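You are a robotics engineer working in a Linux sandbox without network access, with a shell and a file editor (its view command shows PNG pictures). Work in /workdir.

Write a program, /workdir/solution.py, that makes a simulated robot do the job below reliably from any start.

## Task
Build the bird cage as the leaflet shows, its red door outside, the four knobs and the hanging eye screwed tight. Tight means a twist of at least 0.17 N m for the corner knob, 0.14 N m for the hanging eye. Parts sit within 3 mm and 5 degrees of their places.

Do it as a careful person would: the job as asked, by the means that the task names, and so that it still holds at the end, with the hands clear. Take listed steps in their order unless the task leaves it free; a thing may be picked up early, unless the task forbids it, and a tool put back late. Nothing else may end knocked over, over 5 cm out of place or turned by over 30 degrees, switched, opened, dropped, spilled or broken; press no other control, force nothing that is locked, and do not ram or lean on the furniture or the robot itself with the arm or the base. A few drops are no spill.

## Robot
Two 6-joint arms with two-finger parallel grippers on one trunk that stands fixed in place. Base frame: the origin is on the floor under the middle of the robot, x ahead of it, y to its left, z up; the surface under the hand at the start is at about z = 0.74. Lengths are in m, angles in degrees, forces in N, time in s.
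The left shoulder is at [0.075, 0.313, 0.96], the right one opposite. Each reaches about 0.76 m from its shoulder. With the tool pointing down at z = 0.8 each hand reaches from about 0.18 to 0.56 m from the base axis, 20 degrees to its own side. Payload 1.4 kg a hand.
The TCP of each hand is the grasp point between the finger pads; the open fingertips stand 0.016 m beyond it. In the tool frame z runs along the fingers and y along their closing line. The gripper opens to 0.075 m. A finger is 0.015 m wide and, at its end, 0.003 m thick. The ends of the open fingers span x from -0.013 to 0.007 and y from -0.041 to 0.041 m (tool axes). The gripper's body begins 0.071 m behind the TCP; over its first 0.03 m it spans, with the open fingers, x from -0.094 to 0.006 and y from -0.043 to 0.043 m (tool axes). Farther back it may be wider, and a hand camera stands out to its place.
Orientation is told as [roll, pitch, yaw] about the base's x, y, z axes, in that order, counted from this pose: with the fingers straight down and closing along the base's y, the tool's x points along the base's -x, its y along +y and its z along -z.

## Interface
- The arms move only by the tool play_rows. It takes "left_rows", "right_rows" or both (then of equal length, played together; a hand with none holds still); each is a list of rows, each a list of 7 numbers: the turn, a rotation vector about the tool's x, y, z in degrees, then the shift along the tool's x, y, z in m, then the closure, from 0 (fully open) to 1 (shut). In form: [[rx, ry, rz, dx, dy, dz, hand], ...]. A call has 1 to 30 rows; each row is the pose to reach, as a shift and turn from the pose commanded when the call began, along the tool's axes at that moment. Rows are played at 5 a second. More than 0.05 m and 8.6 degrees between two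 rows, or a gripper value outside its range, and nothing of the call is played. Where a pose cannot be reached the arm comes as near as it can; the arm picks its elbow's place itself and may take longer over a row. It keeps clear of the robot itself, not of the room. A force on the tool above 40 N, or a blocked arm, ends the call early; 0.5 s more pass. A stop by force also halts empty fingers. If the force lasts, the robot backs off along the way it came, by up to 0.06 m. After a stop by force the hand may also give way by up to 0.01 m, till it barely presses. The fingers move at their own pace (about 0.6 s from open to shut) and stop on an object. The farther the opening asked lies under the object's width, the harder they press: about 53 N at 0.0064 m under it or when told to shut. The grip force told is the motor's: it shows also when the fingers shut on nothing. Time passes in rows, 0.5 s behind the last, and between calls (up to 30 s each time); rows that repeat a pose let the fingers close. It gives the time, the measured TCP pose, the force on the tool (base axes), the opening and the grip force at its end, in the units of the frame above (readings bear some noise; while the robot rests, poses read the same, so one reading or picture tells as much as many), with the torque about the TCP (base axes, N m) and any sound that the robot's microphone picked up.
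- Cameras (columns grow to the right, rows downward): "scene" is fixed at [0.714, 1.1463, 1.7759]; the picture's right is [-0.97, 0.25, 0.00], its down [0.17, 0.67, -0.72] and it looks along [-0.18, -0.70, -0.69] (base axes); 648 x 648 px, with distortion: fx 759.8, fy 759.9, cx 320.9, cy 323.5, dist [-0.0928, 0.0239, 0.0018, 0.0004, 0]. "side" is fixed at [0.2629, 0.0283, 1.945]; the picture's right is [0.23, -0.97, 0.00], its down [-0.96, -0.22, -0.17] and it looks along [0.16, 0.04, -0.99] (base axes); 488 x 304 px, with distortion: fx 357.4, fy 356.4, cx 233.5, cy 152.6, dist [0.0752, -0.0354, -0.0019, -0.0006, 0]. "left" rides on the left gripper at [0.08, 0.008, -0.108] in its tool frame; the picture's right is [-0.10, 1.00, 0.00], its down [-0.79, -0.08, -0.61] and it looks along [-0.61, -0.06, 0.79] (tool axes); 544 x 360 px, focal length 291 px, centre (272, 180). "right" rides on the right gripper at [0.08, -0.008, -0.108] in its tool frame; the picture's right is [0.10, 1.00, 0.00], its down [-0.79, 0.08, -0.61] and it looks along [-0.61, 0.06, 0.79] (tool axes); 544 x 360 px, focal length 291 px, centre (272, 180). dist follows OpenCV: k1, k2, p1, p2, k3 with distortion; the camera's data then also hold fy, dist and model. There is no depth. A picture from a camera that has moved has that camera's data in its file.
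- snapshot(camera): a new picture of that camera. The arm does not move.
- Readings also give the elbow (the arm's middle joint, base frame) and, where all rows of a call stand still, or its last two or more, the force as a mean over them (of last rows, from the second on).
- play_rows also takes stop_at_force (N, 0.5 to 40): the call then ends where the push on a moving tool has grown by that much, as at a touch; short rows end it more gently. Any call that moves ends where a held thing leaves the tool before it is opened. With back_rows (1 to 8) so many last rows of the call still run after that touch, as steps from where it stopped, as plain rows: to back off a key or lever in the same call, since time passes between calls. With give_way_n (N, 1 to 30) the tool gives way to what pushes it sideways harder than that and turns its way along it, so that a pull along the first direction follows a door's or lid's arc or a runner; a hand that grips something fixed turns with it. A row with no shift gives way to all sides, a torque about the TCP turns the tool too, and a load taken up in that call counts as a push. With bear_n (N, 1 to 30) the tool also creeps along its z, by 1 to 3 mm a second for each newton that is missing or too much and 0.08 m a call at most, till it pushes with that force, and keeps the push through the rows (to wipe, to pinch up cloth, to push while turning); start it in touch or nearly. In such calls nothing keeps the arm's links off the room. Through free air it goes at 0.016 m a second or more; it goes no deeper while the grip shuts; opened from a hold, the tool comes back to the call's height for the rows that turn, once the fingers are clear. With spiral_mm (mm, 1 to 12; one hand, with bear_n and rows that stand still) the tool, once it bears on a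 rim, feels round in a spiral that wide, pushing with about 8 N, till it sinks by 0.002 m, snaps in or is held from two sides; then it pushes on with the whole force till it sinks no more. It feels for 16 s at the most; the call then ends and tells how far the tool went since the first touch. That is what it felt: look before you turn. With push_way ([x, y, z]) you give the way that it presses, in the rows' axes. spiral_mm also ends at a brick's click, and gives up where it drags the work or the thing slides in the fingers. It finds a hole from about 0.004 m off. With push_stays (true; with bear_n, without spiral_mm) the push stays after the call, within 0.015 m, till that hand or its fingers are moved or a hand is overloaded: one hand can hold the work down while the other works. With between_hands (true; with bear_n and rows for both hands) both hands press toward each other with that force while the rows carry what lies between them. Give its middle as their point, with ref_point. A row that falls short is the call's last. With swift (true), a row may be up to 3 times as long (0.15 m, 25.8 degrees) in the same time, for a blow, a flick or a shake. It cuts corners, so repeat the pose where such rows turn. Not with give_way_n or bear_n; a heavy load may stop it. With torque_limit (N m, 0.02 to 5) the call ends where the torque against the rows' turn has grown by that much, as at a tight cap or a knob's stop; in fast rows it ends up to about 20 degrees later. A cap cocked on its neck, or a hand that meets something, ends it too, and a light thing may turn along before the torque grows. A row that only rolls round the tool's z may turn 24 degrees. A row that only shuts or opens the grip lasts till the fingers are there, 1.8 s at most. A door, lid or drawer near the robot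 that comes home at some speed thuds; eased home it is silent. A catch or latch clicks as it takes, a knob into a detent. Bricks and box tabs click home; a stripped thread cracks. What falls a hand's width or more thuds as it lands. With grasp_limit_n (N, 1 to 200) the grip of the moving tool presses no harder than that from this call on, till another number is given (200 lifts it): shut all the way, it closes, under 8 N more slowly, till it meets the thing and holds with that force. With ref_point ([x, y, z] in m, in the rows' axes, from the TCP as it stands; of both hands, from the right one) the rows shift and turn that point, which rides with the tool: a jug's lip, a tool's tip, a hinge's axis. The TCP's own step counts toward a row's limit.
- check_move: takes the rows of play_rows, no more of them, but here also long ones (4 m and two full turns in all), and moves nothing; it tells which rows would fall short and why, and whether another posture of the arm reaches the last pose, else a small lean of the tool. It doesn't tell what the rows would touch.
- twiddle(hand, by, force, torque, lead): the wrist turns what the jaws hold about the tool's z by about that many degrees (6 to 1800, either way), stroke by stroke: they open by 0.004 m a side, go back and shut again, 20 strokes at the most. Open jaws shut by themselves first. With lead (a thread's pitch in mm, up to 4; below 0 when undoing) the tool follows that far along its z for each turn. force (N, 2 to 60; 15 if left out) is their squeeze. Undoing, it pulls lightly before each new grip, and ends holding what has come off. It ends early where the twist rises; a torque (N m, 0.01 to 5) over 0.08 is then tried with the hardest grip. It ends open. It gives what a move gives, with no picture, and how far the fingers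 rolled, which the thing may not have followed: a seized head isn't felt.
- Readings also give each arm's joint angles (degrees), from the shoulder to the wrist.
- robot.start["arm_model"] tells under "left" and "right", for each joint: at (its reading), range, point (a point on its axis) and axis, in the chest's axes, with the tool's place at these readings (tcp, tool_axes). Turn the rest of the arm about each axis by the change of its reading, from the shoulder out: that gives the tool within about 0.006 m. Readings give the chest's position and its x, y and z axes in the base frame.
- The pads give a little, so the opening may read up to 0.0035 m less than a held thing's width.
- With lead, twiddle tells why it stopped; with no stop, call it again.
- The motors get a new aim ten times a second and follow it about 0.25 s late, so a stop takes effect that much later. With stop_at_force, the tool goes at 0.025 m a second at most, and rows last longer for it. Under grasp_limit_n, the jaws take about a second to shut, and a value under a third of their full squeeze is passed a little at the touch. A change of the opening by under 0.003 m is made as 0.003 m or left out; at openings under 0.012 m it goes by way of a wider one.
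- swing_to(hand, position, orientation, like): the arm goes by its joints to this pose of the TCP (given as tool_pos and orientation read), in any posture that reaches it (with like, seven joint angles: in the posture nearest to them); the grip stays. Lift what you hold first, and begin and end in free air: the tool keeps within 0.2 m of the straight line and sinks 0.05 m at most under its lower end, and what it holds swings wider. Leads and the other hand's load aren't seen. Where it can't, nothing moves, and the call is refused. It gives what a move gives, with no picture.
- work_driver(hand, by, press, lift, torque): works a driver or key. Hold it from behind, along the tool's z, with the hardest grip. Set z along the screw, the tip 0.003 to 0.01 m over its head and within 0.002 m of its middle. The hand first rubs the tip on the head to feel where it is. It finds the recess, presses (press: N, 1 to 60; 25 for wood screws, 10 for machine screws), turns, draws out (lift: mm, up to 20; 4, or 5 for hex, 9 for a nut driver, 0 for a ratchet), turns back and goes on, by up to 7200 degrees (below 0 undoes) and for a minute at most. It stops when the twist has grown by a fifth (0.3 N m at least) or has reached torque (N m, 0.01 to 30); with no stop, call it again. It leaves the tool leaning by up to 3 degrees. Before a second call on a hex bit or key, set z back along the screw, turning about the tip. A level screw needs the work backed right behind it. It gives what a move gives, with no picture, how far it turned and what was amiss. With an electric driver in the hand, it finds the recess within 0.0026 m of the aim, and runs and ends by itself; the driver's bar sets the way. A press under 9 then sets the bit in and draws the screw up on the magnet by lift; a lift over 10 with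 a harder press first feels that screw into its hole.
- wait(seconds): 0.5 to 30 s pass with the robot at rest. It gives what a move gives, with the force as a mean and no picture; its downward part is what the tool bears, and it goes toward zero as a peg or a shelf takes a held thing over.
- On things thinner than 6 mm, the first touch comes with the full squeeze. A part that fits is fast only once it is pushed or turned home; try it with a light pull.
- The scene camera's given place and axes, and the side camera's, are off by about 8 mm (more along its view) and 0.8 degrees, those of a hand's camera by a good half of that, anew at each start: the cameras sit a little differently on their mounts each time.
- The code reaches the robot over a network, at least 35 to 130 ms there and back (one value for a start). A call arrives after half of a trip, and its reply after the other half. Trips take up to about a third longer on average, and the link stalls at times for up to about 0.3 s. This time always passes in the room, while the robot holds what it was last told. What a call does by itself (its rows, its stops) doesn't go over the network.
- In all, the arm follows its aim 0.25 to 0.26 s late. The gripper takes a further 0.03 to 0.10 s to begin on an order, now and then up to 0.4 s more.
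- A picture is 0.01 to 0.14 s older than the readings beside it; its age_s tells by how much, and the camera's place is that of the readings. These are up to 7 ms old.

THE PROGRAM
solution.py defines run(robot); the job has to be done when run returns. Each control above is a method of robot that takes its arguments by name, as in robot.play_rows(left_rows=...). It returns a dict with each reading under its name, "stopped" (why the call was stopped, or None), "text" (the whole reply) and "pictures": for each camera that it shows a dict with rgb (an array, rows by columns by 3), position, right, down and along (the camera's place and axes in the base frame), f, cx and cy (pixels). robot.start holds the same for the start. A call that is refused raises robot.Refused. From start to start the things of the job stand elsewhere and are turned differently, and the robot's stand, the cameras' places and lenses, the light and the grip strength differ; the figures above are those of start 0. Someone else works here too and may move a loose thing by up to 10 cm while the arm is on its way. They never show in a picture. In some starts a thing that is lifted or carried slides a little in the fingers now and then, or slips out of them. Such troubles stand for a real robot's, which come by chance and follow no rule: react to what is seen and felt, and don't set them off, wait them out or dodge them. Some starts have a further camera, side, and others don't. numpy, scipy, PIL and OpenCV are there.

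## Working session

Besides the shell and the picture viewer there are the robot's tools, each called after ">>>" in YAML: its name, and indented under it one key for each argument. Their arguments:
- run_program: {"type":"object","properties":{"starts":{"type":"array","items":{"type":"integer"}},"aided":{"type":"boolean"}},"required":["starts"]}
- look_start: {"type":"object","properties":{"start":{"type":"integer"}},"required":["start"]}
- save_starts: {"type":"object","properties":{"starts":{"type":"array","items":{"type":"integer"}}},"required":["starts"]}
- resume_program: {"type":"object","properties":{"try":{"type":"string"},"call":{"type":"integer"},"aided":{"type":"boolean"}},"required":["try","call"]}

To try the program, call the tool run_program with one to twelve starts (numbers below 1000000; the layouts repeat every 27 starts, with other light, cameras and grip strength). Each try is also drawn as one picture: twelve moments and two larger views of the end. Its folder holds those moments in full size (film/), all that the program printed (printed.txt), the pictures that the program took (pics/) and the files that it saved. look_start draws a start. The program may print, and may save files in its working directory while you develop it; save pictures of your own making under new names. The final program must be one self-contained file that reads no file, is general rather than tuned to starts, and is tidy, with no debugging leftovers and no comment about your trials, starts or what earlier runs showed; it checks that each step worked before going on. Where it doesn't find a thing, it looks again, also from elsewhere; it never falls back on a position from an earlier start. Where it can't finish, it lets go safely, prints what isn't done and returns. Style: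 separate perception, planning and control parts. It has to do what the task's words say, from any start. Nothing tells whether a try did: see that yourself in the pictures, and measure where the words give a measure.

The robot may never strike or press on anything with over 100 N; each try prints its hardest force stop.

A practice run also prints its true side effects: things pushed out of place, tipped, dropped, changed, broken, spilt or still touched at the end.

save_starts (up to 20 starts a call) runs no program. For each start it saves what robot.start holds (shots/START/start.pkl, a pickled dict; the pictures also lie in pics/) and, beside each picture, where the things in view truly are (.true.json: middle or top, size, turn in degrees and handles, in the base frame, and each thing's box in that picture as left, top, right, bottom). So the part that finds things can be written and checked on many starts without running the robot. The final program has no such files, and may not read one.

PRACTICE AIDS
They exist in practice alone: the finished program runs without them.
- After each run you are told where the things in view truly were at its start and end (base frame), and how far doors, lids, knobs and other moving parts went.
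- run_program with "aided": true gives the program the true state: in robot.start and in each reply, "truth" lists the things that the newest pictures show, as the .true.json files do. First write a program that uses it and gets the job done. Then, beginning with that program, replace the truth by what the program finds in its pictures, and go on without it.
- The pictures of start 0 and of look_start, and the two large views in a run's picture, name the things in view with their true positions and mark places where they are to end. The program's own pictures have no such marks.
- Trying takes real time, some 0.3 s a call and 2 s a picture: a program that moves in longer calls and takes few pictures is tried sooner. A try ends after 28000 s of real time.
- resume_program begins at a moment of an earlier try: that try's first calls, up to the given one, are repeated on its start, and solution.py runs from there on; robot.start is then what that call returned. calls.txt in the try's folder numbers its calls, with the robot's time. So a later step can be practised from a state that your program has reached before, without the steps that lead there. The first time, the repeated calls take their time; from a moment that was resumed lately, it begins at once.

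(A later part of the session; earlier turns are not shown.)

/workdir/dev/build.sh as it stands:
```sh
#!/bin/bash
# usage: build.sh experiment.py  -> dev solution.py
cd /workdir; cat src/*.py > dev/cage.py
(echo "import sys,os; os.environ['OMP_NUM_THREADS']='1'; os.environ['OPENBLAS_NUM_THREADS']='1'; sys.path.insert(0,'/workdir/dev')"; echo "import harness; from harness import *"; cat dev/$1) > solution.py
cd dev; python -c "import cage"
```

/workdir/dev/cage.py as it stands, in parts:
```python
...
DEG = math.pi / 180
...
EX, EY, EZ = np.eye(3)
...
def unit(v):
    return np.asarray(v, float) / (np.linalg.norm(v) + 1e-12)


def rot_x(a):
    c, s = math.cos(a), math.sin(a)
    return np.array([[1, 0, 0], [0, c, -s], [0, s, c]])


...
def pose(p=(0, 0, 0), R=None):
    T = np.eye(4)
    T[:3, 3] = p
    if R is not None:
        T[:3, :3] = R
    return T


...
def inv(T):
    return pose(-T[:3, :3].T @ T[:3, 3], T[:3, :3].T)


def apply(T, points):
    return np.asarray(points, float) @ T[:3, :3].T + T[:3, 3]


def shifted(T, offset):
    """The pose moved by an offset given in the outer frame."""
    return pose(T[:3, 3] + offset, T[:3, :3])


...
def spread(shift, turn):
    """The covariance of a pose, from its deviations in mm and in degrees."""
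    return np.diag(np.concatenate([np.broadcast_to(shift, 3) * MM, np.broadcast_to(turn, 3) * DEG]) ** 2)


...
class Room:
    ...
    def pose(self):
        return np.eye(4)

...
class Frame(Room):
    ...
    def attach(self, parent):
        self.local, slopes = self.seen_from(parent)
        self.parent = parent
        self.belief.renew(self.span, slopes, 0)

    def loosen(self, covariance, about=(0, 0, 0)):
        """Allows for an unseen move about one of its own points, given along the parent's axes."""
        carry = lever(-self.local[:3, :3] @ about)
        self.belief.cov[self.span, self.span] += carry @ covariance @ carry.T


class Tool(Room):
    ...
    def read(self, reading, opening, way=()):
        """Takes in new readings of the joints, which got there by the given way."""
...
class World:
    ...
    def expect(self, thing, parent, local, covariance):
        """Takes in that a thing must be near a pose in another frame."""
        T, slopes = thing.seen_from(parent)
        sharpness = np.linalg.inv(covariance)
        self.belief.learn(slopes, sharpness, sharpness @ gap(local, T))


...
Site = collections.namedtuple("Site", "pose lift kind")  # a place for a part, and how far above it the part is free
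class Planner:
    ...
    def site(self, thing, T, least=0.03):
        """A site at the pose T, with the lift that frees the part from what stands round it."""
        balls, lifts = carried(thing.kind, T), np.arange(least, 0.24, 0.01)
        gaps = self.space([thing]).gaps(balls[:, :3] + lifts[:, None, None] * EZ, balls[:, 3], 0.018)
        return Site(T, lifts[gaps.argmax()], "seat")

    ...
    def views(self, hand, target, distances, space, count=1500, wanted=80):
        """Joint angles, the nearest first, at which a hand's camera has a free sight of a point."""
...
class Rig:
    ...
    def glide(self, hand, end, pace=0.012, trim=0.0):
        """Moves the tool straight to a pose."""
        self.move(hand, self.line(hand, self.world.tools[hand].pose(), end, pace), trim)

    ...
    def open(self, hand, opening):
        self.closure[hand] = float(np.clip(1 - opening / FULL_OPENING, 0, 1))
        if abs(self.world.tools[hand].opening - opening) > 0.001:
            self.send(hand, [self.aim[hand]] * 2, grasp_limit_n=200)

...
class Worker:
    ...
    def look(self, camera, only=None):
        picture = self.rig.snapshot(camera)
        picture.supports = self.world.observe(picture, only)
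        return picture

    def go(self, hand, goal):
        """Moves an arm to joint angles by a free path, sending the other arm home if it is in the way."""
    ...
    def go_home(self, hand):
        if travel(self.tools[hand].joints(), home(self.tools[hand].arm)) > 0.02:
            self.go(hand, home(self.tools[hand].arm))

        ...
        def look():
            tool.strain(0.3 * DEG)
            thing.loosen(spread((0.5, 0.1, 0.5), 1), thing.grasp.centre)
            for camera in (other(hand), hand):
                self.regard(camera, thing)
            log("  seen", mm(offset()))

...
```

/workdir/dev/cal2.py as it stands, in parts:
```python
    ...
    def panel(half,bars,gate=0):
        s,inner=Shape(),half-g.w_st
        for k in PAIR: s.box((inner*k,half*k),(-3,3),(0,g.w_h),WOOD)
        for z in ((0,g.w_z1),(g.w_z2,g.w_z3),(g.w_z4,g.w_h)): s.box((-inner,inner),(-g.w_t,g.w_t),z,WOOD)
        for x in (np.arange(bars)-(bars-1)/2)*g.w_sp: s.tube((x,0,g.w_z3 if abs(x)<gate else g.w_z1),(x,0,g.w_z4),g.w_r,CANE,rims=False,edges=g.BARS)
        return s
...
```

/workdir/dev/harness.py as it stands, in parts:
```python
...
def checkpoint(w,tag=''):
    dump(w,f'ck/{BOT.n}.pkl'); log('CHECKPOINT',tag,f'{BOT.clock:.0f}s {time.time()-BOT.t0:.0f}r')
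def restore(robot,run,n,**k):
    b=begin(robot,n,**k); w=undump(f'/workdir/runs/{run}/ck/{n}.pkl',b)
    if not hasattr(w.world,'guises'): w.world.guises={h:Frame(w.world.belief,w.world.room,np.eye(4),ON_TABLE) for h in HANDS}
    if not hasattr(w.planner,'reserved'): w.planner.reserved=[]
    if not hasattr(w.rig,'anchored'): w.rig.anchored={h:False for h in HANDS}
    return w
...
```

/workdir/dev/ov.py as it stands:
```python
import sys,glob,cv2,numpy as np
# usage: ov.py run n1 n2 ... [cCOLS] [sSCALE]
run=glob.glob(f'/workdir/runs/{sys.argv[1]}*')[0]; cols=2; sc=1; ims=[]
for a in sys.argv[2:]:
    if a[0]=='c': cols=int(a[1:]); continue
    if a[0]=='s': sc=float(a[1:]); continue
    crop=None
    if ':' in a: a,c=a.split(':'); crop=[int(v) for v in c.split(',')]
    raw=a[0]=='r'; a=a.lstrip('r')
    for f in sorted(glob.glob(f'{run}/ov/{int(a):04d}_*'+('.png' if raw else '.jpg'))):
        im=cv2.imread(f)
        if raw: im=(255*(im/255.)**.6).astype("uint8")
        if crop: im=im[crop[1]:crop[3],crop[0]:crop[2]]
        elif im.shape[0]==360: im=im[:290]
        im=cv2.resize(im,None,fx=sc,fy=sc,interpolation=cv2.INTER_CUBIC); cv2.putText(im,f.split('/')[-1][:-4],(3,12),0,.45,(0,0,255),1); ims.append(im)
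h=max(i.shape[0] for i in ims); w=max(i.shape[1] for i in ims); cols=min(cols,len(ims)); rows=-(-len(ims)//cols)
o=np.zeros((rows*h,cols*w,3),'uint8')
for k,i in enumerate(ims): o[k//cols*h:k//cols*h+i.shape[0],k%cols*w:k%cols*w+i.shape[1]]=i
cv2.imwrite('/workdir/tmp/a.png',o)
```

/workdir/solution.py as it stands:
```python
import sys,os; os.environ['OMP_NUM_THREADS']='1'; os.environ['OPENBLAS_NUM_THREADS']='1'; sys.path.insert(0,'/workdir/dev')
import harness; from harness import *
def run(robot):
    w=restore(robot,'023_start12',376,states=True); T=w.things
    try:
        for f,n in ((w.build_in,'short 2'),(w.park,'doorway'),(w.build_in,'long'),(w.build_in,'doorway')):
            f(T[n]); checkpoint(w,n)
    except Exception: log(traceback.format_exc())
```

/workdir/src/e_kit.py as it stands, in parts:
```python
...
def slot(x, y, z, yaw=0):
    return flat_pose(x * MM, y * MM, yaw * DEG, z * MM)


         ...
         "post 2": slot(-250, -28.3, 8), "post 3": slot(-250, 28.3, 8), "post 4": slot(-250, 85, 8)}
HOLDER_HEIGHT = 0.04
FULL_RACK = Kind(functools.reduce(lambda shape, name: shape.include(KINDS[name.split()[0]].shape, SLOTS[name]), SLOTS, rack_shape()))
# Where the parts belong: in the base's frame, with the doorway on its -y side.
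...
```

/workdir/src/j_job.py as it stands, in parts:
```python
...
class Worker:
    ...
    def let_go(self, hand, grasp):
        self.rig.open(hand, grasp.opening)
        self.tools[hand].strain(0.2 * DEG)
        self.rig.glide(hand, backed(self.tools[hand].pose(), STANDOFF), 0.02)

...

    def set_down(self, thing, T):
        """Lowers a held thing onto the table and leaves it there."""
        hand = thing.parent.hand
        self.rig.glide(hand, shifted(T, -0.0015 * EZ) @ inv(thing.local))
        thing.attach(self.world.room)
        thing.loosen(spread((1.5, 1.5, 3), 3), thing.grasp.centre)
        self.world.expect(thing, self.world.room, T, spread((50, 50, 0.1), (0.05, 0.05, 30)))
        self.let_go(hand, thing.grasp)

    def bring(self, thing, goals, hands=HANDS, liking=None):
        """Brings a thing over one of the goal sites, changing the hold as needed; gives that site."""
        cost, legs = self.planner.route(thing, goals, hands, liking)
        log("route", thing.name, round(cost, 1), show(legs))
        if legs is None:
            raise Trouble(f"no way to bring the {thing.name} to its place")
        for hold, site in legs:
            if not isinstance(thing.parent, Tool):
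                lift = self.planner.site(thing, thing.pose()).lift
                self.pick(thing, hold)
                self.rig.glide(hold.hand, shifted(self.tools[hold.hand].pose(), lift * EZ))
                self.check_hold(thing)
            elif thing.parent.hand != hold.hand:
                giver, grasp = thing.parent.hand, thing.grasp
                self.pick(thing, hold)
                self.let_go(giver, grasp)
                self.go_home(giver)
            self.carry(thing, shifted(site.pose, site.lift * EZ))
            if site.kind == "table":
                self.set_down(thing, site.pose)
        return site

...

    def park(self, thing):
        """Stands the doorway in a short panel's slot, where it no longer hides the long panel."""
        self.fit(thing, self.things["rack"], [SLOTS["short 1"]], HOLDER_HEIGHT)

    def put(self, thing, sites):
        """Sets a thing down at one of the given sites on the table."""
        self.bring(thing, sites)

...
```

```bash
cd /workdir; python - <<'E'
p='src/j_job.py'; s=open(p).read()
a=s.index("    def park(self"); b=s.index("    def put(self")
s=s[:a]+'''    def park(self, thing):
        """Lays the doorway on the short panels' empty holders, where it no longer hides the long panel."""
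        self.bring(thing, [Site(self.things["rack"].pose() @ local, 0.03, "rack") for local in SHELF])

'''+s[b:]
s=s.replace('''    def set_down(self, thing, T):
        """Lowers a held thing onto the table and leaves it there."""
        hand = thing.parent.hand
        self.rig.glide(hand, shifted(T, -0.0015 * EZ) @ inv(thing.local))
        thing.attach(self.world.room)
        thing.loosen(spread((1.5, 1.5, 3), 3), thing.grasp.centre)
        self.world.expect(thing, self.world.room, T, spread((50, 50, 0.1), (0.05, 0.05, 30)))
        self.let_go(hand, thing.grasp)
''','''    def set_down(self, thing, site):
        """Lowers a held thing onto the table or the rack and leaves it there."""
        hand, rough = thing.parent.hand, 1 if site.kind == "table" else 15
        self.rig.glide(hand, shifted(site.pose, -0.0015 * EZ) @ inv(thing.local))
        thing.attach(self.world.room)
        thing.loosen(spread((1.5, 1.5, 3), 3), thing.grasp.centre)
        self.world.expect(thing, self.world.room, site.pose, spread((50, 50, 0.1 * rough), (0.07 * rough, 0.07 * rough, 30)))
        self.let_go(hand, thing.grasp)
''')
s=s.replace('''            if site.kind == "table":
                self.set_down(thing, site.pose)''','''            if site.kind in ("table", "rack"):
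                self.set_down(thing, site)''')
open(p,'w').write(s)
p='src/e_kit.py'; s=open(p).read()
s=s.replace("HOLDER_HEIGHT = 0.04\n","SHELF = [slot(-150, 0, 51, yaw) @ pose(R=rot_x(-90 * DEG)) @ pose(-0.075 * EZ) for yaw in (0, 180)]\n")
open(p,'w').write(s)
E
cat > dev/x6.py <<'E'
def run(robot):
    w=restore(robot,'024_start12',415,states=True); T=w.things
    try:
        for f,n in ((w.park,'doorway'),(w.build_in,'long'),(w.build_in,'doorway')):
            f(T[n]); checkpoint(w,n)
    except Exception: log(traceback.format_exc())
E
dev/build.sh x6.py
```

```text
(no output)
```

>>> resume_program:
  try: "024_start12"
  call: 415
  aided: true

```text
start 12: the program ran to its end; ended at 964 s after 67 calls; force stops 0; side effects: none; picture: runs/025_start12/film.png
truly, at the start (base frame, m): cage base middle [0.512, 0.052, 0.838], turned 167.0 degrees; cage floor insert middle [0.317, -0.303, 0.753], turned -80.0 degrees; short cage panel middle [0.4, 0.33, 0.823], turned -90.0 degrees; short cage panel middle [0.46, 0.33, 0.823], turned -90.0 degrees; doorway cage panel middle [0.515, 0.33, 0.823], turned -90.0 degrees; long cage panel middle [0.58, 0.33, 0.823], turned -90.0 degrees; cage door middle [0.378, 0.211, 0.75], turned 161.0 degrees; corner post middle [0.33, 0.415, 0.828], turned -90.0 degrees; corner post middle [0.33, 0.358, 0.828], turned -90.0 degrees; corner post middle [0.33, 0.301, 0.828], turned -90.0 degrees; corner post middle [0.33, 0.244, 0.828], turned -90.0 degrees; perch middle [0.38, 0.478, 0.787], turned -90.0 degrees; seed cup middle [0.497, -0.413, 0.755], turned 175.0 degrees; perch middle [0.46, 0.478, 0.787], turned -90.0 degrees; seed cup middle [0.443, -0.418, 0.755], turned -24.0 degrees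; cage roof middle [0.542, -0.224, 0.771], turned -76.0 degrees
truly, at the end (base frame, m): cage base middle [0.384, 0.018, 0.838], turned 176.0 degrees; cage floor insert middle [0.383, 0.018, 0.768], turned -4.0 degrees; short cage panel middle [0.284, 0.025, 0.838], turned 86.0 degrees; short cage panel middle [0.483, 0.011, 0.838], turned 86.0 degrees; doorway cage panel middle [0.388, 0.092, 0.838], turned 176.0 degrees; long cage panel middle [0.378, -0.053, 0.838], turned 176.0 degrees; cage door middle [0.378, 0.211, 0.75], turned 161.0 degrees; corner post middle [0.288, 0.095, 0.835], turned -94.0 degrees; corner post middle [0.279, -0.045, 0.835], turned 175.0 degrees; corner post middle [0.488, 0.081, 0.835], turned -94.0 degrees; corner post middle [0.478, -0.059, 0.835], turned -92.0 degrees; perch middle [0.413, 0.038, 0.798], turned 86.0 degrees; seed cup middle [0.441, -0.017, 0.774], turned -157.0 degrees; perch middle [0.354, -0.002, 0.798], turned 86.0 degrees; seed cup middle [0.326, 0.053, 0.774], turned 65.0 degrees; cage roof middle [0.542, -0.224, 0.771], turned -76.0 degrees
```

```bash
cd /workdir; dev/L 025 130 | head -120
```

```text
[415] route doorway 3.0 l[0,0,104]p15>rack
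[423] at [0.6 0.4 -0.4 | -0.1 0.1 0.1] -1.0
[425] hold 0.64 [-0.0 0.1 -0.4 | 0.0 0.4 0.0]
[428] hold 0.4 [-0.1 -0.1 -0.1 | -0.0 0.1 -0.1]
[431] CHECKPOINT doorway 862s 13r
[431] route long 2.7 l[0,0,104]p60>seat
[437] at [0.3 -1.0 0.4 | -0.2 0.1 -0.1] -1.0
[439] hold 0.59 [0.9 0.1 -0.9 | -0.0 0.9 -0.1]
[442] hold 0.66 [0.0 -0.0 -0.1 | -0.0 0.1 0.0]
[442] CHECKPOINT over 889s 23r
[443] hover [2.3 -1.8 154.9 | -0.2 -0.5 0.2]
[443] views 167 [0.43 0.45 0.46 0.46 0.46 0.47 0.47 0.48]
[446]     right 0.42 ERR [ 0.1 -0.1 -0.4] tilt e0.7 t1 yaw e0.2 t0 true [  2.2  69.3 253. ]
[447]     left 0.61 ERR [ 0.1 -0.1 -0.4] tilt e0.7 t1 yaw e0.2 t0 true [  2.2  69.3 253. ]
[447]   doubt 0.41
[447]   seen [3.2 -1.1 153.9 | -0.2 -0.7 0.2]
[448] down [0.3 -0.7 146.5 | -0.3 -0.0 0.1]
[449]     right 0.37 ERR [-0.2 -0.4 -1.1] tilt e0.4 t0 yaw e0.3 t0 true [  0.1  70.2 246. ]
[450]     left 0.61 ERR [-0.1 -0.4 -0.9] tilt e0.4 t0 yaw e0.2 t0 true [  0.1  70.2 246. ]
[450]   seen [0.1 -0.7 146.4 | -0.4 -0.1 0.2]
[451] bottom [0.7 0.8 -0.6 | -0.1 -0.1 -0.1] [0.3, 0.5, 1.4]
[452]     right 0.31 ERR [-0.1  0.2 -1.1] tilt e0.6 t0 yaw e0.2 t0 true [ 1.  71.2 99. ]
[453]     left 0.46 ERR [-0.4  0.2 -0.6] tilt e0.2 t0 yaw e0.1 t0 true [ 1.  71.2 99. ]
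[453]   seen [0.9 1.6 -0.3 | 0.1 -0.2 0.1]
[457]   left [0.7 1.6 -0.2 | 0.6 0.0 -0.0] ERR [-0.4  0.6 -0.5] tilt e0.6 t0 yaw e-0.0 t0 true [ 1.1 70.2 99. ]
[457] CHECKPOINT long 916s 40r
[457] route doorway 3.3 l[0,0,104]p60>seat
[464] at [0.1 0.4 0.5 | 0.0 0.1 -0.1] -1.0
[466] hold 0.43 [-0.3 -0.2 -0.2 | 0.1 -0.1 0.1]
[468] hold 0.52 [0.0 0.2 0.0 | -0.1 0.0 -0.1]
[468] CHECKPOINT over 942s 51r
[469] hover [1.3 -0.9 154.6 | -0.2 -0.5 -0.0]
[469] views 90 [0.42 0.43 0.44 0.46 0.47 0.48 0.48 0.49]
[471]     right 0.39 ERR [-0.6 -0.6 -0.2] tilt e0.7 t1 yaw e0.1 t0 true [  1.2 -75.1 253. ]
[472]     left 0.47 ERR [-0.5 -0.4 -0. ] tilt e0.7 t1 yaw e0.1 t0 true [  1.2 -75.1 253. ]
[472]   doubt 0.4
[472]   seen [1.3 -1.2 154.2 | -0.6 -0.4 0.1]
[473] down [0.8 -0.1 145.8 | -0.1 0.0 0.2]
[474]     right 0.41 ERR [-0.5 -0.7 -0.6] tilt e0.1 t0 yaw e0.2 t0 true [  1.2 -74.1 245. ]
[475]     left 0.46 ERR [-0.4 -0.6 -0.4] tilt e0.1 t0 yaw e0.1 t0 true [  1.2 -74.1 245. ]
[475]   seen [0.8 0.3 145.9 | -0.1 -0.0 0.1]
[476] bottom [-0.1 -0.3 -0.3 | -0.1 0.3 0.0] [-1.6, -0.9, 3.0]
[477]     right 0.43 ERR [-0.2 -0.5 -0.7] tilt e0.4 t0 yaw e0.2 t0 true [  1.2 -74.1  99. ]
[478]     left 0.42 ERR [-0.5 -0.6 -0.7] tilt e0.1 t0 yaw e0.0 t0 true [  1.2 -74.1  99. ]
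[478]   seen [0.7 0.2 -0.4 | -0.1 0.0 0.0]
[482]   left [1.1 0.0 -0.4 | 0.1 -0.1 0.3] ERR [-0.2 -1.   0.3] tilt e0.1 t0 yaw e0.3 t0 true [  1.2 -74.1  98. ]
[482] CHECKPOINT doorway 964s 67r
```

```bash
cd /workdir; python - <<'E'
p='dev/x5.py'; s=open(p).read()
a=s.index("def run"); 
s=s[:a]+'''def run(robot):
    w=restore(robot,'025_start12',482,states=True)
    try:
        T=w.things; w.go_home('right')
        P=apply(T['doorway'].pose(),(0,-.008,.05))
        space=w.planner.space(arm='right')
        q,cams=w.planner.views('left',P,(.13,.22),space,20000,1000); d=cams[:,:3,2]
        for want in ((0,-1,-.3),(.6,-.8,-.5),(-.6,-.8,-.5),(0,-.5,-1),(.5,-.3,-1),(0,-1,-.8)):
            i=np.argmax(d@unit(want)-2*np.linalg.norm(cams[:,:3,3]-P,axis=1))
            try: w.go('left',q[i]); w.look('left'); log(d[i])
            except Trouble as t: log(t)
    except Exception: log(traceback.format_exc())
'''
open(p,'w').write(s)
E
dev/build.sh x5.py
```

```text
(no output)
```

>>> resume_program:
  try: "025_start12"
  call: 482

```text
start 12: the program ran to its end; ended at 990 s after 13 calls; force stops 0; side effects: none; picture: runs/026_start12/film.png
truly, at the start (base frame, m): cage base middle [0.512, 0.052, 0.838], turned 167.0 degrees; cage floor insert middle [0.317, -0.303, 0.753], turned -80.0 degrees; short cage panel middle [0.4, 0.33, 0.823], turned -90.0 degrees; short cage panel middle [0.46, 0.33, 0.823], turned -90.0 degrees; doorway cage panel middle [0.515, 0.33, 0.823], turned -90.0 degrees; long cage panel middle [0.58, 0.33, 0.823], turned -90.0 degrees; cage door middle [0.378, 0.211, 0.75], turned 161.0 degrees; corner post middle [0.33, 0.415, 0.828], turned -90.0 degrees; corner post middle [0.33, 0.358, 0.828], turned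 -90.0 degrees; corner post middle [0.33, 0.301, 0.828], turned -90.0 degrees; corner post middle [0.33, 0.244, 0.828], turned -90.0 degrees; perch middle [0.38, 0.478, 0.787], turned -90.0 degrees; seed cup middle [0.497, -0.413, 0.755], turned 175.0 degrees; perch middle [0.46, 0.478, 0.787], turned -90.0 degrees; seed cup middle [0.443, -0.418, 0.755], turned -24.0 degrees; cage roof middle [0.542, -0.224, 0.771], turned -76.0 degrees
truly, at the end (base frame, m): cage base middle [0.384, 0.018, 0.838], turned 176.0 degrees; cage floor insert middle [0.383, 0.018, 0.768], turned -4.0 degrees; short cage panel middle [0.284, 0.025, 0.838], turned 86.0 degrees; short cage panel middle [0.483, 0.011, 0.838], turned 86.0 degrees; doorway cage panel middle [0.388, 0.092, 0.838], turned 176.0 degrees; long cage panel middle [0.378, -0.053, 0.838], turned 176.0 degrees; cage door middle [0.378, 0.211, 0.75], turned 161.0 degrees; corner post middle [0.288, 0.095, 0.835], turned -94.0 degrees; corner post middle [0.279, -0.045, 0.835], turned 175.0 degrees; corner post middle [0.488, 0.081, 0.835], turned -94.0 degrees; corner post middle [0.478, -0.059, 0.835], turned -92.0 degrees; perch middle [0.413, 0.038, 0.798], turned 86.0 degrees; seed cup middle [0.441, -0.017, 0.774], turned -157.0 degrees; perch middle [0.354, -0.002, 0.798], turned 86.0 degrees; seed cup middle [0.326, 0.053, 0.774], turned 65.0 degrees; cage roof middle [0.542, -0.224, 0.771], turned -76.0 degrees
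```

```bash
cd /workdir/dev; ./L 026; python ov.py 026 s2.2 c3 $(ls ../runs/026*/ov/*.png | sed 's/.*ov\/0*\([0-9]*\)_.*/r\1:160,0,390,200/')
```

```text
[485] [ 0.14 -0.53 -0.84]
[487] [ 0.2  -0.46 -0.86]
[489] [-0.43 -0.36 -0.83]
[491] [ 0.05 -0.3  -0.95]
[493] [ 0.32 -0.24 -0.92]
[495] [ 0.14 -0.53 -0.84]
```

View /workdir/tmp/a.png

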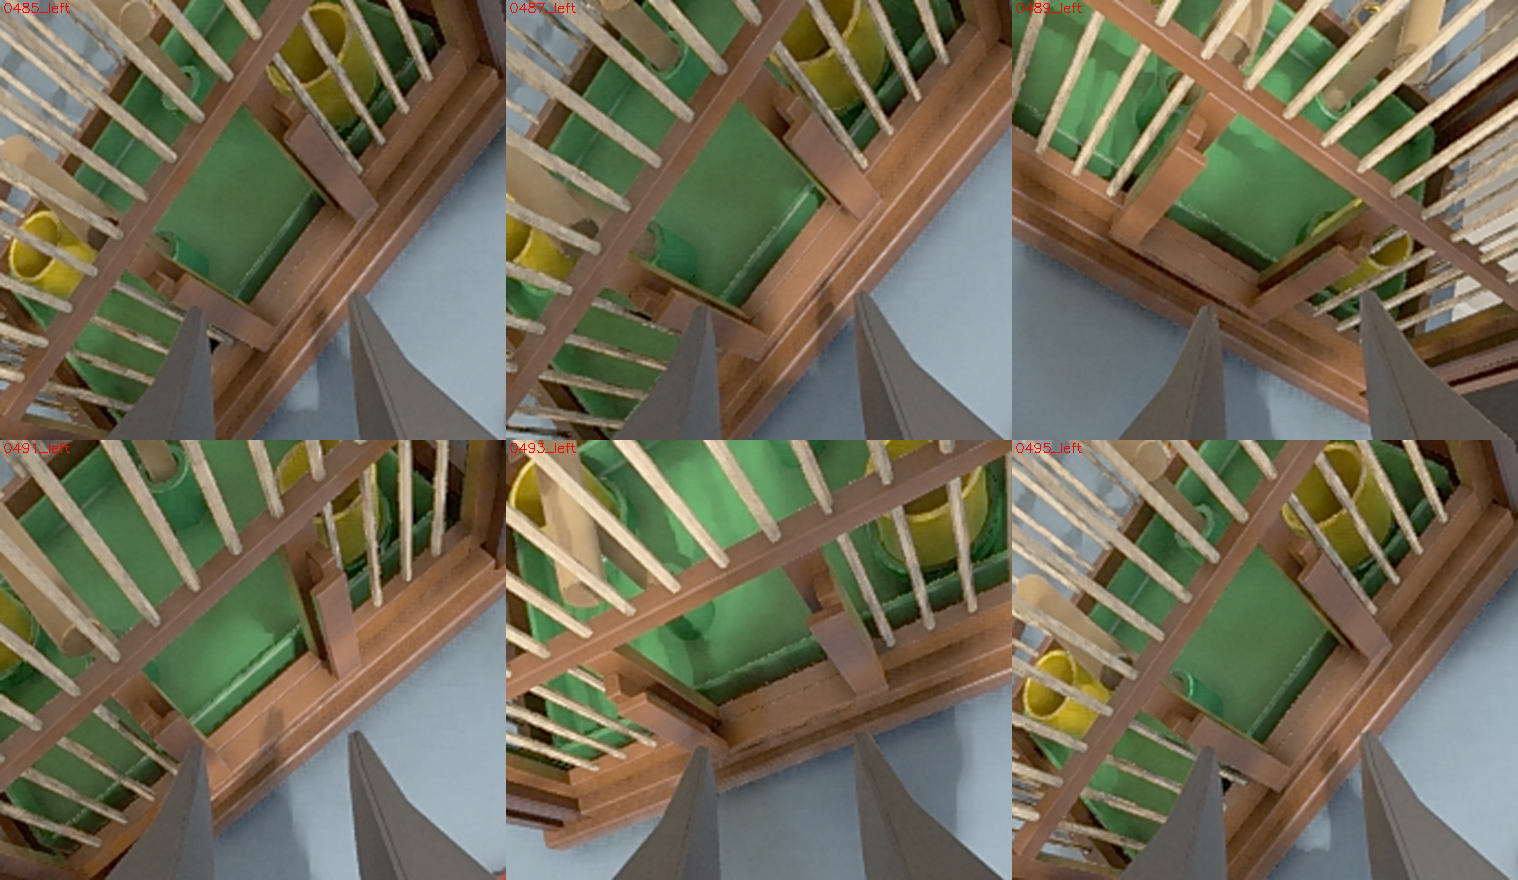

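```bash
cd /workdir; ls; ls dev src; wc src/*.py; cat src/e_kit.py
```

```text
dev
pics
runs
shots
solution.py
src
start0
tmp
dev:
L
__pycache__
am1.py
am2.py
am3.py
am4.py
ba.py
build.sh
cage.py
cal.py
cal2.py
cal3.py
col.py
e1.py
e2.py
e3.py
e4.py
e5.py
e6.py
e7.py
env.py
explib.py
fing.py
fing2.py
fr.py
fr2.py
harness.py
kin0.py
kit0.py
lib2.py
mont.py
ov.py
routes.py
st.py
t.py
t2.py
tmp_find.py
x1.py
x2.py
x3.py
x4.py
x5.py
x6.py

src:
a_geom.py
b_shape.py
c_arm.py
d_see.py
e_kit.py
f_world.py
g_find.py
h_plan.py
i_ctrl.py
j_job.py
   138    554   3647 src/a_geom.py
   142   1136   8625 src/b_shape.py
   138   1097   7413 src/c_arm.py
   323   2505  19700 src/d_see.py
   249   1904  12910 src/e_kit.py
   343   2030  17846 src/f_world.py
   176   1216  10413 src/g_find.py
   341   2287  19631 src/h_plan.py
   139    783   7237 src/i_ctrl.py
   358   1851  18259 src/j_job.py
  2347  15363 125681 total


# ---------------------------------------------------------------------------- geometry: the kit

PAIR = (-1, 1)
QUADRANTS = tuple(itertools.product(PAIR, PAIR))


def base_shape():
    shape = Shape().box((-115, 115), (-85, 85), (2.5, 15), WOOD, bevel=2.5).box((-105, 105), (-75, 75), (0, 2.5), WOOD, edges=False)
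    for k in PAIR:
        shape.box((-89.7, 89.7), (60 * k, 80.2 * k), (15, 23.4), WOOD, bevel=1.5)
        shape.box((89.7 * k, 110 * k), (-59.7, 59.7), (15, 23.4), WOOD, bevel=1.5)
    for k, j in QUADRANTS:
        shape.tube((100 * k, 70 * j, 15), (100 * k, 70 * j, 196), 2.1, BRASS, rims=False)
    return shape


def tray_shape():
    shape = Shape().box((-85.8, 85.8), (-55.8, 55.8), (0, 4.5), GREEN)
    for k in PAIR:
        shape.box((-89, 89), (55.8 * k, 59 * k), (0, 16.4), GREEN).box((85.8 * k, 89 * k), (-55.8, 55.8), (0, 16.4), GREEN)
        shape.tube((28 * k, 22 * k, 4.5), (28 * k, 22 * k, 26), 9.7, GREEN, 6.6)
        shape.tube((60 * k, -31 * k, 4.5), (60 * k, -31 * k, 11.1), 20.1, GREEN, 16.9)
    return shape


def cup_shape():
    return Shape().tube((0, 0, 0), (0, 0, 30), 16, YELLOW, 13.7).tube((0, 0, 0), (0, 0, 2), 13.7, YELLOW, edges=False)


def perch_shape():
    return Shape().tube((0, 0, 0), (0, 0, 73), 5, CANE).tube((-30, 0, 73), (30, 0, 73), 6, CANE)


def post_shape():
    shape = Shape().box((-6.5, 6.5), (-6.5, 6.5), (0, 160), DARK)
    for k, j in QUADRANTS:
        shape.box((3.3 * k, 10 * k), (3.3 * j, 10 * j), (0, 160), DARK, bevel=1.5)
    return shape


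def bar_places(count):
    return (np.arange(count) - (count - 1) / 2) * 12.06


def panel_shape(half, bars, gateway=0.0):
    shape, inner = Shape(), half - 8.3
    for k in PAIR:
        shape.box((inner * k, half * k), (-3, 3), (0, 151.4), WOOD)
    for z in ((0, 11.3), (74.5, 79.7), (138, 151.4)):
        shape.box((-inner, inner), (-3, 3), z, WOOD)
    for x in bar_places(bars):
        shape.tube((x, 0, 79.7 if abs(x) < gateway else 11.3), (x, 0, 138), 1.3, CANE, rims=False, edges=False)
    return shape


def doorway_shape():
    shape = panel_shape(93, 13, 30)
    for k in PAIR:
        shape.box((21 * k, 32 * k), (-3, 3), (11.3, 74.5), WOOD, edges=False)
        shape.box((22 * k, 32 * k), (-13, -3), (0, 62), WOOD, edges=False)
    return shape


def door_shape():
    shape = Shape().box((-19, 19), (-2.1, 2.1), (0, 8.2), RED).box((-19, 19), (-2.1, 2.1), (50, 66), RED)
    for k in PAIR:
        shape.box((19 * k, 26 * k), (-2.1, 2.1), (0, 66), RED)
    for x in (-9.5, 0, 9.5):
        shape.tube((x, 0, 8.2), (x, 0, 50), 1.3, CANE, rims=False)
    return shape.box((-6.8, 6.8), (-22, -2.1), (52, 65), RED)


def roof_shape():
    shape = Shape().box((-51.3, 51.3), (-7.5, 7.5), (36.6, 53), WOOD).tube((0, 0, 53), (0, 0, 63), 2.1, BRASS, rims=False)
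    for k in PAIR:
        shape.box((-115, 115), (58 * k, 85 * k), (0, 7.3), WOOD).box((88 * k, 115 * k), (-58, 58), (0, 7.3), WOOD)
        for share in np.linspace(-1, 1, 13):
            shape.tube((81 * share, 60 * k, 7), (48 * share, 6 * k, 38), 1.4, CANE, rims=False, edges=False)
        for share in np.linspace(-1, 1, 8):
            shape.tube((90 * k, 48 * share, 7), (50 * k, 5 * share, 38), 1.4, CANE, rims=False, edges=False)
    for k, j in QUADRANTS:
        shape.tube((100 * k, 70 * j, 7.3), (100 * k, 70 * j, 7.35), 3.1, HOLE)
    return shape


def knob_shape():
    shape = Shape().tube((0, 0, 0), (0, 0, 15.2), 12, DARK).tube((0, 0, 15.2), (0, 0, 17.7), 9, DARK, edges=False)
    return shape.tube((0, 0, 17.7), (0, 0, 24), 4.5, DARK, edges=False).ball((0, 0, 24.5), 5.6, DARK)


def eye_shape():
    shape = Shape().tube((0, 0, 0), (0, 0, 9.5), 10, BRASS).tube((0, 0, 9.5), (0, 0, 12.5), 6.5, BRASS, edges=False)
    angles = np.arange(17) * math.pi / 8
    ring = np.stack([14.3 * np.sin(angles), 0 * angles, 28.3 + 14.3 * np.cos(angles)], 1)
    for a, b in zip(ring, ring[1:]):
        shape.tube(a, b, 2.1, BRASS, rims=False)
    return shape


def rack_shape():
    """The rack, seen from the long panel's slot."""
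    shape = Shape().box((-290.6, 30), (-110.3, 185.8), (0, 8), PINE)
    for (x, half), (k, j) in itertools.product(((0, 93), (-60, 93), (-120, 63), (-180, 63)), QUADRANTS):
        shape.box((x + 3.7 * j, x + 10.5 * j), ((half - 9.5) * k, (half + 2) * k), (8, 48), PINE)
    for x in (-120, -200):
        shape.tube((x, 148, 8), (x, 148, 24.3), 12.2, PINE, 6.4)
    for y in (85, 28.3, -28.3, -85):
        shape.tube((-250, y, 8), (-250, y, 48), 2, BRASS, edges=False)
    for y in (124.5, 157.7):
        shape.box((-11, 5), (y - 5, y + 5), (8, 26), PINE, edges=False)
    return shape


def table_shape():
    return Shape().box((-350, 350), (-600, 600), (-25, 0), TABLE)


def leaflet_shape():
    return Shape().box((0, 306), (-211, 211), (-1, 0), PAPER, rot_y(-60 * DEG))


def pinch(centre, across, width, cost=0.0, force=53, gaps=(30, 12), flat=True):
    """A place to hold a part: where the pads meet it (mm), their closing line, and the gaps to come in with."""
    return np.array(centre, float) * MM, unit(across), width * MM, cost, force, np.array(gaps) * MM, flat


def around(count):
    return [(math.cos(a), math.sin(a), 0) for a in np.arange(count) * math.pi / count]


def panel_pinches(half, bars):
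    rails = [pinch((x, 0, 144), EY, 6, abs(x) / 60, gaps=(24, 14)) for x in np.linspace(12 - half, half - 12, 7)]
    stiles = [pinch(((half - 5) * k, 0, z), EY, 6, 1.5, gaps=(24, 14)) for k in PAIR for z in (130, 77)]
    span = 3 if bars % 2 else 4
    return rails + stiles + [pinch((0, 0, z), EX, 12.06 * (span - 1) + 2.6, 2.0, 30, (5,), False) for z in (122, 104)]


class Grasp:
    """The tool's pose in a part's frame, with the pinch that it makes."""

    def __init__(self, tool, hold, opening, cost):
        self.tool, self.opening, self.cost = tool, min(opening, FULL_OPENING), cost
        self.centre, self.across, self.width, _, self.force, _, self.flat = self.hold = hold


Hold = collections.namedtuple("Hold", "hand grasp")


class Kind:
    """A sort of part: its shape, its symmetry, the ways it can lie and the ways to hold it."""

    def __init__(self, shape, folds=1, ups=(EZ,), stands=0, pinches=()):
        self.shape, self.pinches = shape.done(), pinches
        self.twins = [pose(R=rot_z(2 * math.pi * k / folds)) for k in range(folds)]
        self.middle = (shape.lo + shape.hi) / 2
        self.radius = np.linalg.norm(shape.hi - shape.lo) / 2
        self.points, self.normals, self.materials, self.area = shape.skin(1500, np.random.default_rng(0))
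        self.rests = [self.resting(align(up, EZ)) for up in ups]
        self.stands = self.rests[:stands]

    def resting(self, R):
        """The pose in which the part, turned by R, lies on the plane z = 0 with its middle over the origin."""
        return pose(-(R @ self.middle) * (1, 1, 0) - (self.points @ R[2]).min() * EZ, R)

    def balls(self):
        return self.shape.cover(min(0.015, self.radius / 2.5))

    def grasps(self):
        """Every pinch from every side from which the hand gets at it without touching the part."""
        hand, found = Kinematics("left"), []
        for hold in self.pinches:
            centre, across, width, cost, _, gaps, _ = hold
            palm = hand.balls[hand.link == 6]
            balls = np.vstack([hand.fingers(width + gaps[-1]), hand.fingers(width + 0.004), palm + (0, 0, 0, 0.004),
                               palm * (1, -1, 1, 1) + (0, 0, 0, 0.004)])
            for angle, flip, depth in itertools.product(np.arange(24) * 15 * DEG, PAIR, (0.0, 0.005, 0.010)):
                tool = pose(centre, align(EY, across * flip) @ rot_y(angle)) @ pose(-depth * EZ)
                if (self.shape.distance(apply(tool, balls[:, :3])) > balls[:, 3]).all():
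                    found += [Grasp(tool, hold, width + slack, cost + 30 * abs(depth - 0.003) + 0.3 * (slack < gaps[0]))
                              for slack in gaps]
        return found

    def nearest_twin(self, T, other):
        """Of the poses that look the same as T, the one that is turned least from another."""
        return max((T @ twin for twin in self.twins), key=lambda U: np.trace(U[:3, :3].T @ other[:3, :3]))


FLAT = (EY, -EY)
KINDS = {
    "table": Kind(table_shape()),
    "leaflet": Kind(leaflet_shape()),
    "rack": Kind(rack_shape()),
    "base": Kind(base_shape(), 2, stands=1, pinches=[
        pinch((100 * k, 70 * j, z), across, 4, 2 * (1 - abs(unit((100 * k, 70 * j, 0)) @ across)), flat=False, gaps=(26,))
        for k, j in QUADRANTS for z in (70, 110) for across in around(8)]),
    "tray": Kind(tray_shape(), 2, stands=1, pinches=[
        pinch((28 * k, 22 * k, 19), across, 19.4, flat=False, gaps=(22,)) for k in PAIR for across in around(12)]),
    "cup": Kind(cup_shape(), 24, (EZ, EX, -EZ), 1, [pinch((0, 0, 21), across, 32, 0, 18, (26, 12), False)
                                                   for across in around(12)]),
    "perch": Kind(perch_shape(), 2, (EZ, *FLAT), pinches=[
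        pinch((0, 0, 73), EY, 12, gaps=(24, 12)), pinch((0, 0, 73), EX, 60, 0.3, gaps=(15,))] + [
        pinch((0, 0, 52), across, 10, 0.6, flat=False, gaps=(24, 12)) for across in around(6)]),
    "post": Kind(post_shape(), 4, (EZ, EX), pinches=[
        pinch((0, 0, z), across, 20, abs(z - 125) / 100, gaps=(26, 14)) for z in (80, 105, 125, 145) for across in (EX, EY)] + [
        pinch((0, 0, z), (1, k, 0), 28.3, 0.5 + abs(z - 125) / 100, flat=False, gaps=(22, 12)) for z in (80, 105, 125, 145) for k in PAIR]),
    "short": Kind(panel_shape(63, 8), 2, (EZ, EY), pinches=panel_pinches(63, 8)),
    "long": Kind(panel_shape(93, 13), 2, (EZ, EY), pinches=panel_pinches(93, 13)),
    "doorway": Kind(doorway_shape(), 1, (EZ, EY, (0, -1, 0.1)), pinches=panel_pinches(93, 13)),
    "door": Kind(door_shape(), 1, ((0, math.sin(69 * DEG), math.cos(69 * DEG)), -EY), 1, [
        pinch((0, -14, 59), EX, 14, gaps=(22, 12))] + [pinch((0, 0, z), EX, 52, 0.4, 35, (20, 12)) for z in (14, 33, 56)] + [
        pinch((x, 0, z), EY, 4, 0.8, gaps=(20,)) for x, z in ((0, 5), (-21, 33), (21, 33), (-18, 58), (18, 58))]),
    "roof": Kind(roof_shape(), 2, stands=1, pinches=[pinch((x, 0, 47), EY, 15, abs(x) / 60, gaps=(20,)) for x in (-24, 0, 24)] + [
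        pinch((0, 0, 60.5), across, 4.8, 2.0, flat=False, gaps=(20,)) for across in around(6)]),
    "knob": Kind(knob_shape(), 24, (EZ, EX), 2, [pinch((0, 0, 8), across, 23.6, flat=False, gaps=(24, 12))
                                                     for across in around(12)]),
    "eye": Kind(eye_shape(), 2, (EZ, (0, 1, -0.2)), 2, [
        pinch((0, 0, 5), across, 20, flat=False, gaps=(24, 12)) for across in around(12)] + [
        pinch((0, 0, 28), EY, 4.2, 0.3, gaps=(22,)), pinch((0, 0, 28.3), EX, 32.8, 0.8, flat=False, gaps=(22, 12))]),
}


def slot(x, y, z, yaw=0):
    return flat_pose(x * MM, y * MM, yaw * DEG, z * MM)


# Where the rack keeps its parts.
SLOTS = {"long": slot(0, 0, 8, -90), "doorway": slot(-60, 0, 8, -90), "short 1": slot(-180, 0, 8, -90), "short 2": slot(-120, 0, 8, -90),
         "perch 1": slot(-200, 148, 8, -90), "perch 2": slot(-120, 148, 8, -90), "post 1": slot(-250, -85, 8),
         "post 2": slot(-250, -28.3, 8), "post 3": slot(-250, 28.3, 8), "post 4": slot(-250, 85, 8)}
SHELF = [slot(-150, 0, 51, yaw) @ pose(R=rot_x(-90 * DEG)) @ pose(-0.075 * EZ) for yaw in (0, 180)]
FULL_RACK = Kind(functools.reduce(lambda shape, name: shape.include(KINDS[name.split()[0]].shape, SLOTS[name]), SLOTS, rack_shape()))
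# Where the parts belong: in the base's frame, with the doorway on its -y side.
SEATS = {"tray": [slot(0, 0, 15)], "cup": [slot(60 * k, -31 * k, 19) for k in PAIR],
         "perch": [slot(28 * k, 22 * k, 19, 90) for k in PAIR], "post": [slot(100 * k, 70 * j, 15) for k, j in QUADRANTS],
         "short": [slot(100 * k, 0, 23, 90) for k in PAIR], "long": [slot(0, 70, 23)], "doorway": [slot(0, -70, 23)],
         "door": [slot(0, -75.5, 31)], "roof": [slot(0, 0, 175)], "eye": [slot(0, 0, 228)],
         "knob": [slot(100 * k, 70 * j, 182.3) for k, j in QUADRANTS]}
# How far above its seat a part first meets what guides it there, in mm.
MOUTHS = {"tray": 8.4, "cup": 7.1, "perch": 22, "post": 181, "short": 152, "long": 152, "doorway": 152, "door": 54,
          "roof": 21, "knob": 13.7, "eye": 10}
# The table's block with the walls behind it, in the table's frame; the robot's stand; all that may stand on the table.
SURROUNDS = (Shape().box((-350, 350), (-600, 600), (-700, -25), TABLE).box((350, 450), (-900, 900), (-700, 900), TABLE)
             .box((-900, 450), (-700, -600), (-700, 900), TABLE).done())
STAND = Shape().box((-130, 150), (-460, 460), (0, 895), BLACK).tube((-50, 0, 0), (-50, 0, 1900), 50, BLACK).done()
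UNSEEN = Shape().box((240, 1000), (-900, 900), (0, 945), TABLE).box((700, 1000), (-900, 900), (0, 1030), TABLE).done()
```

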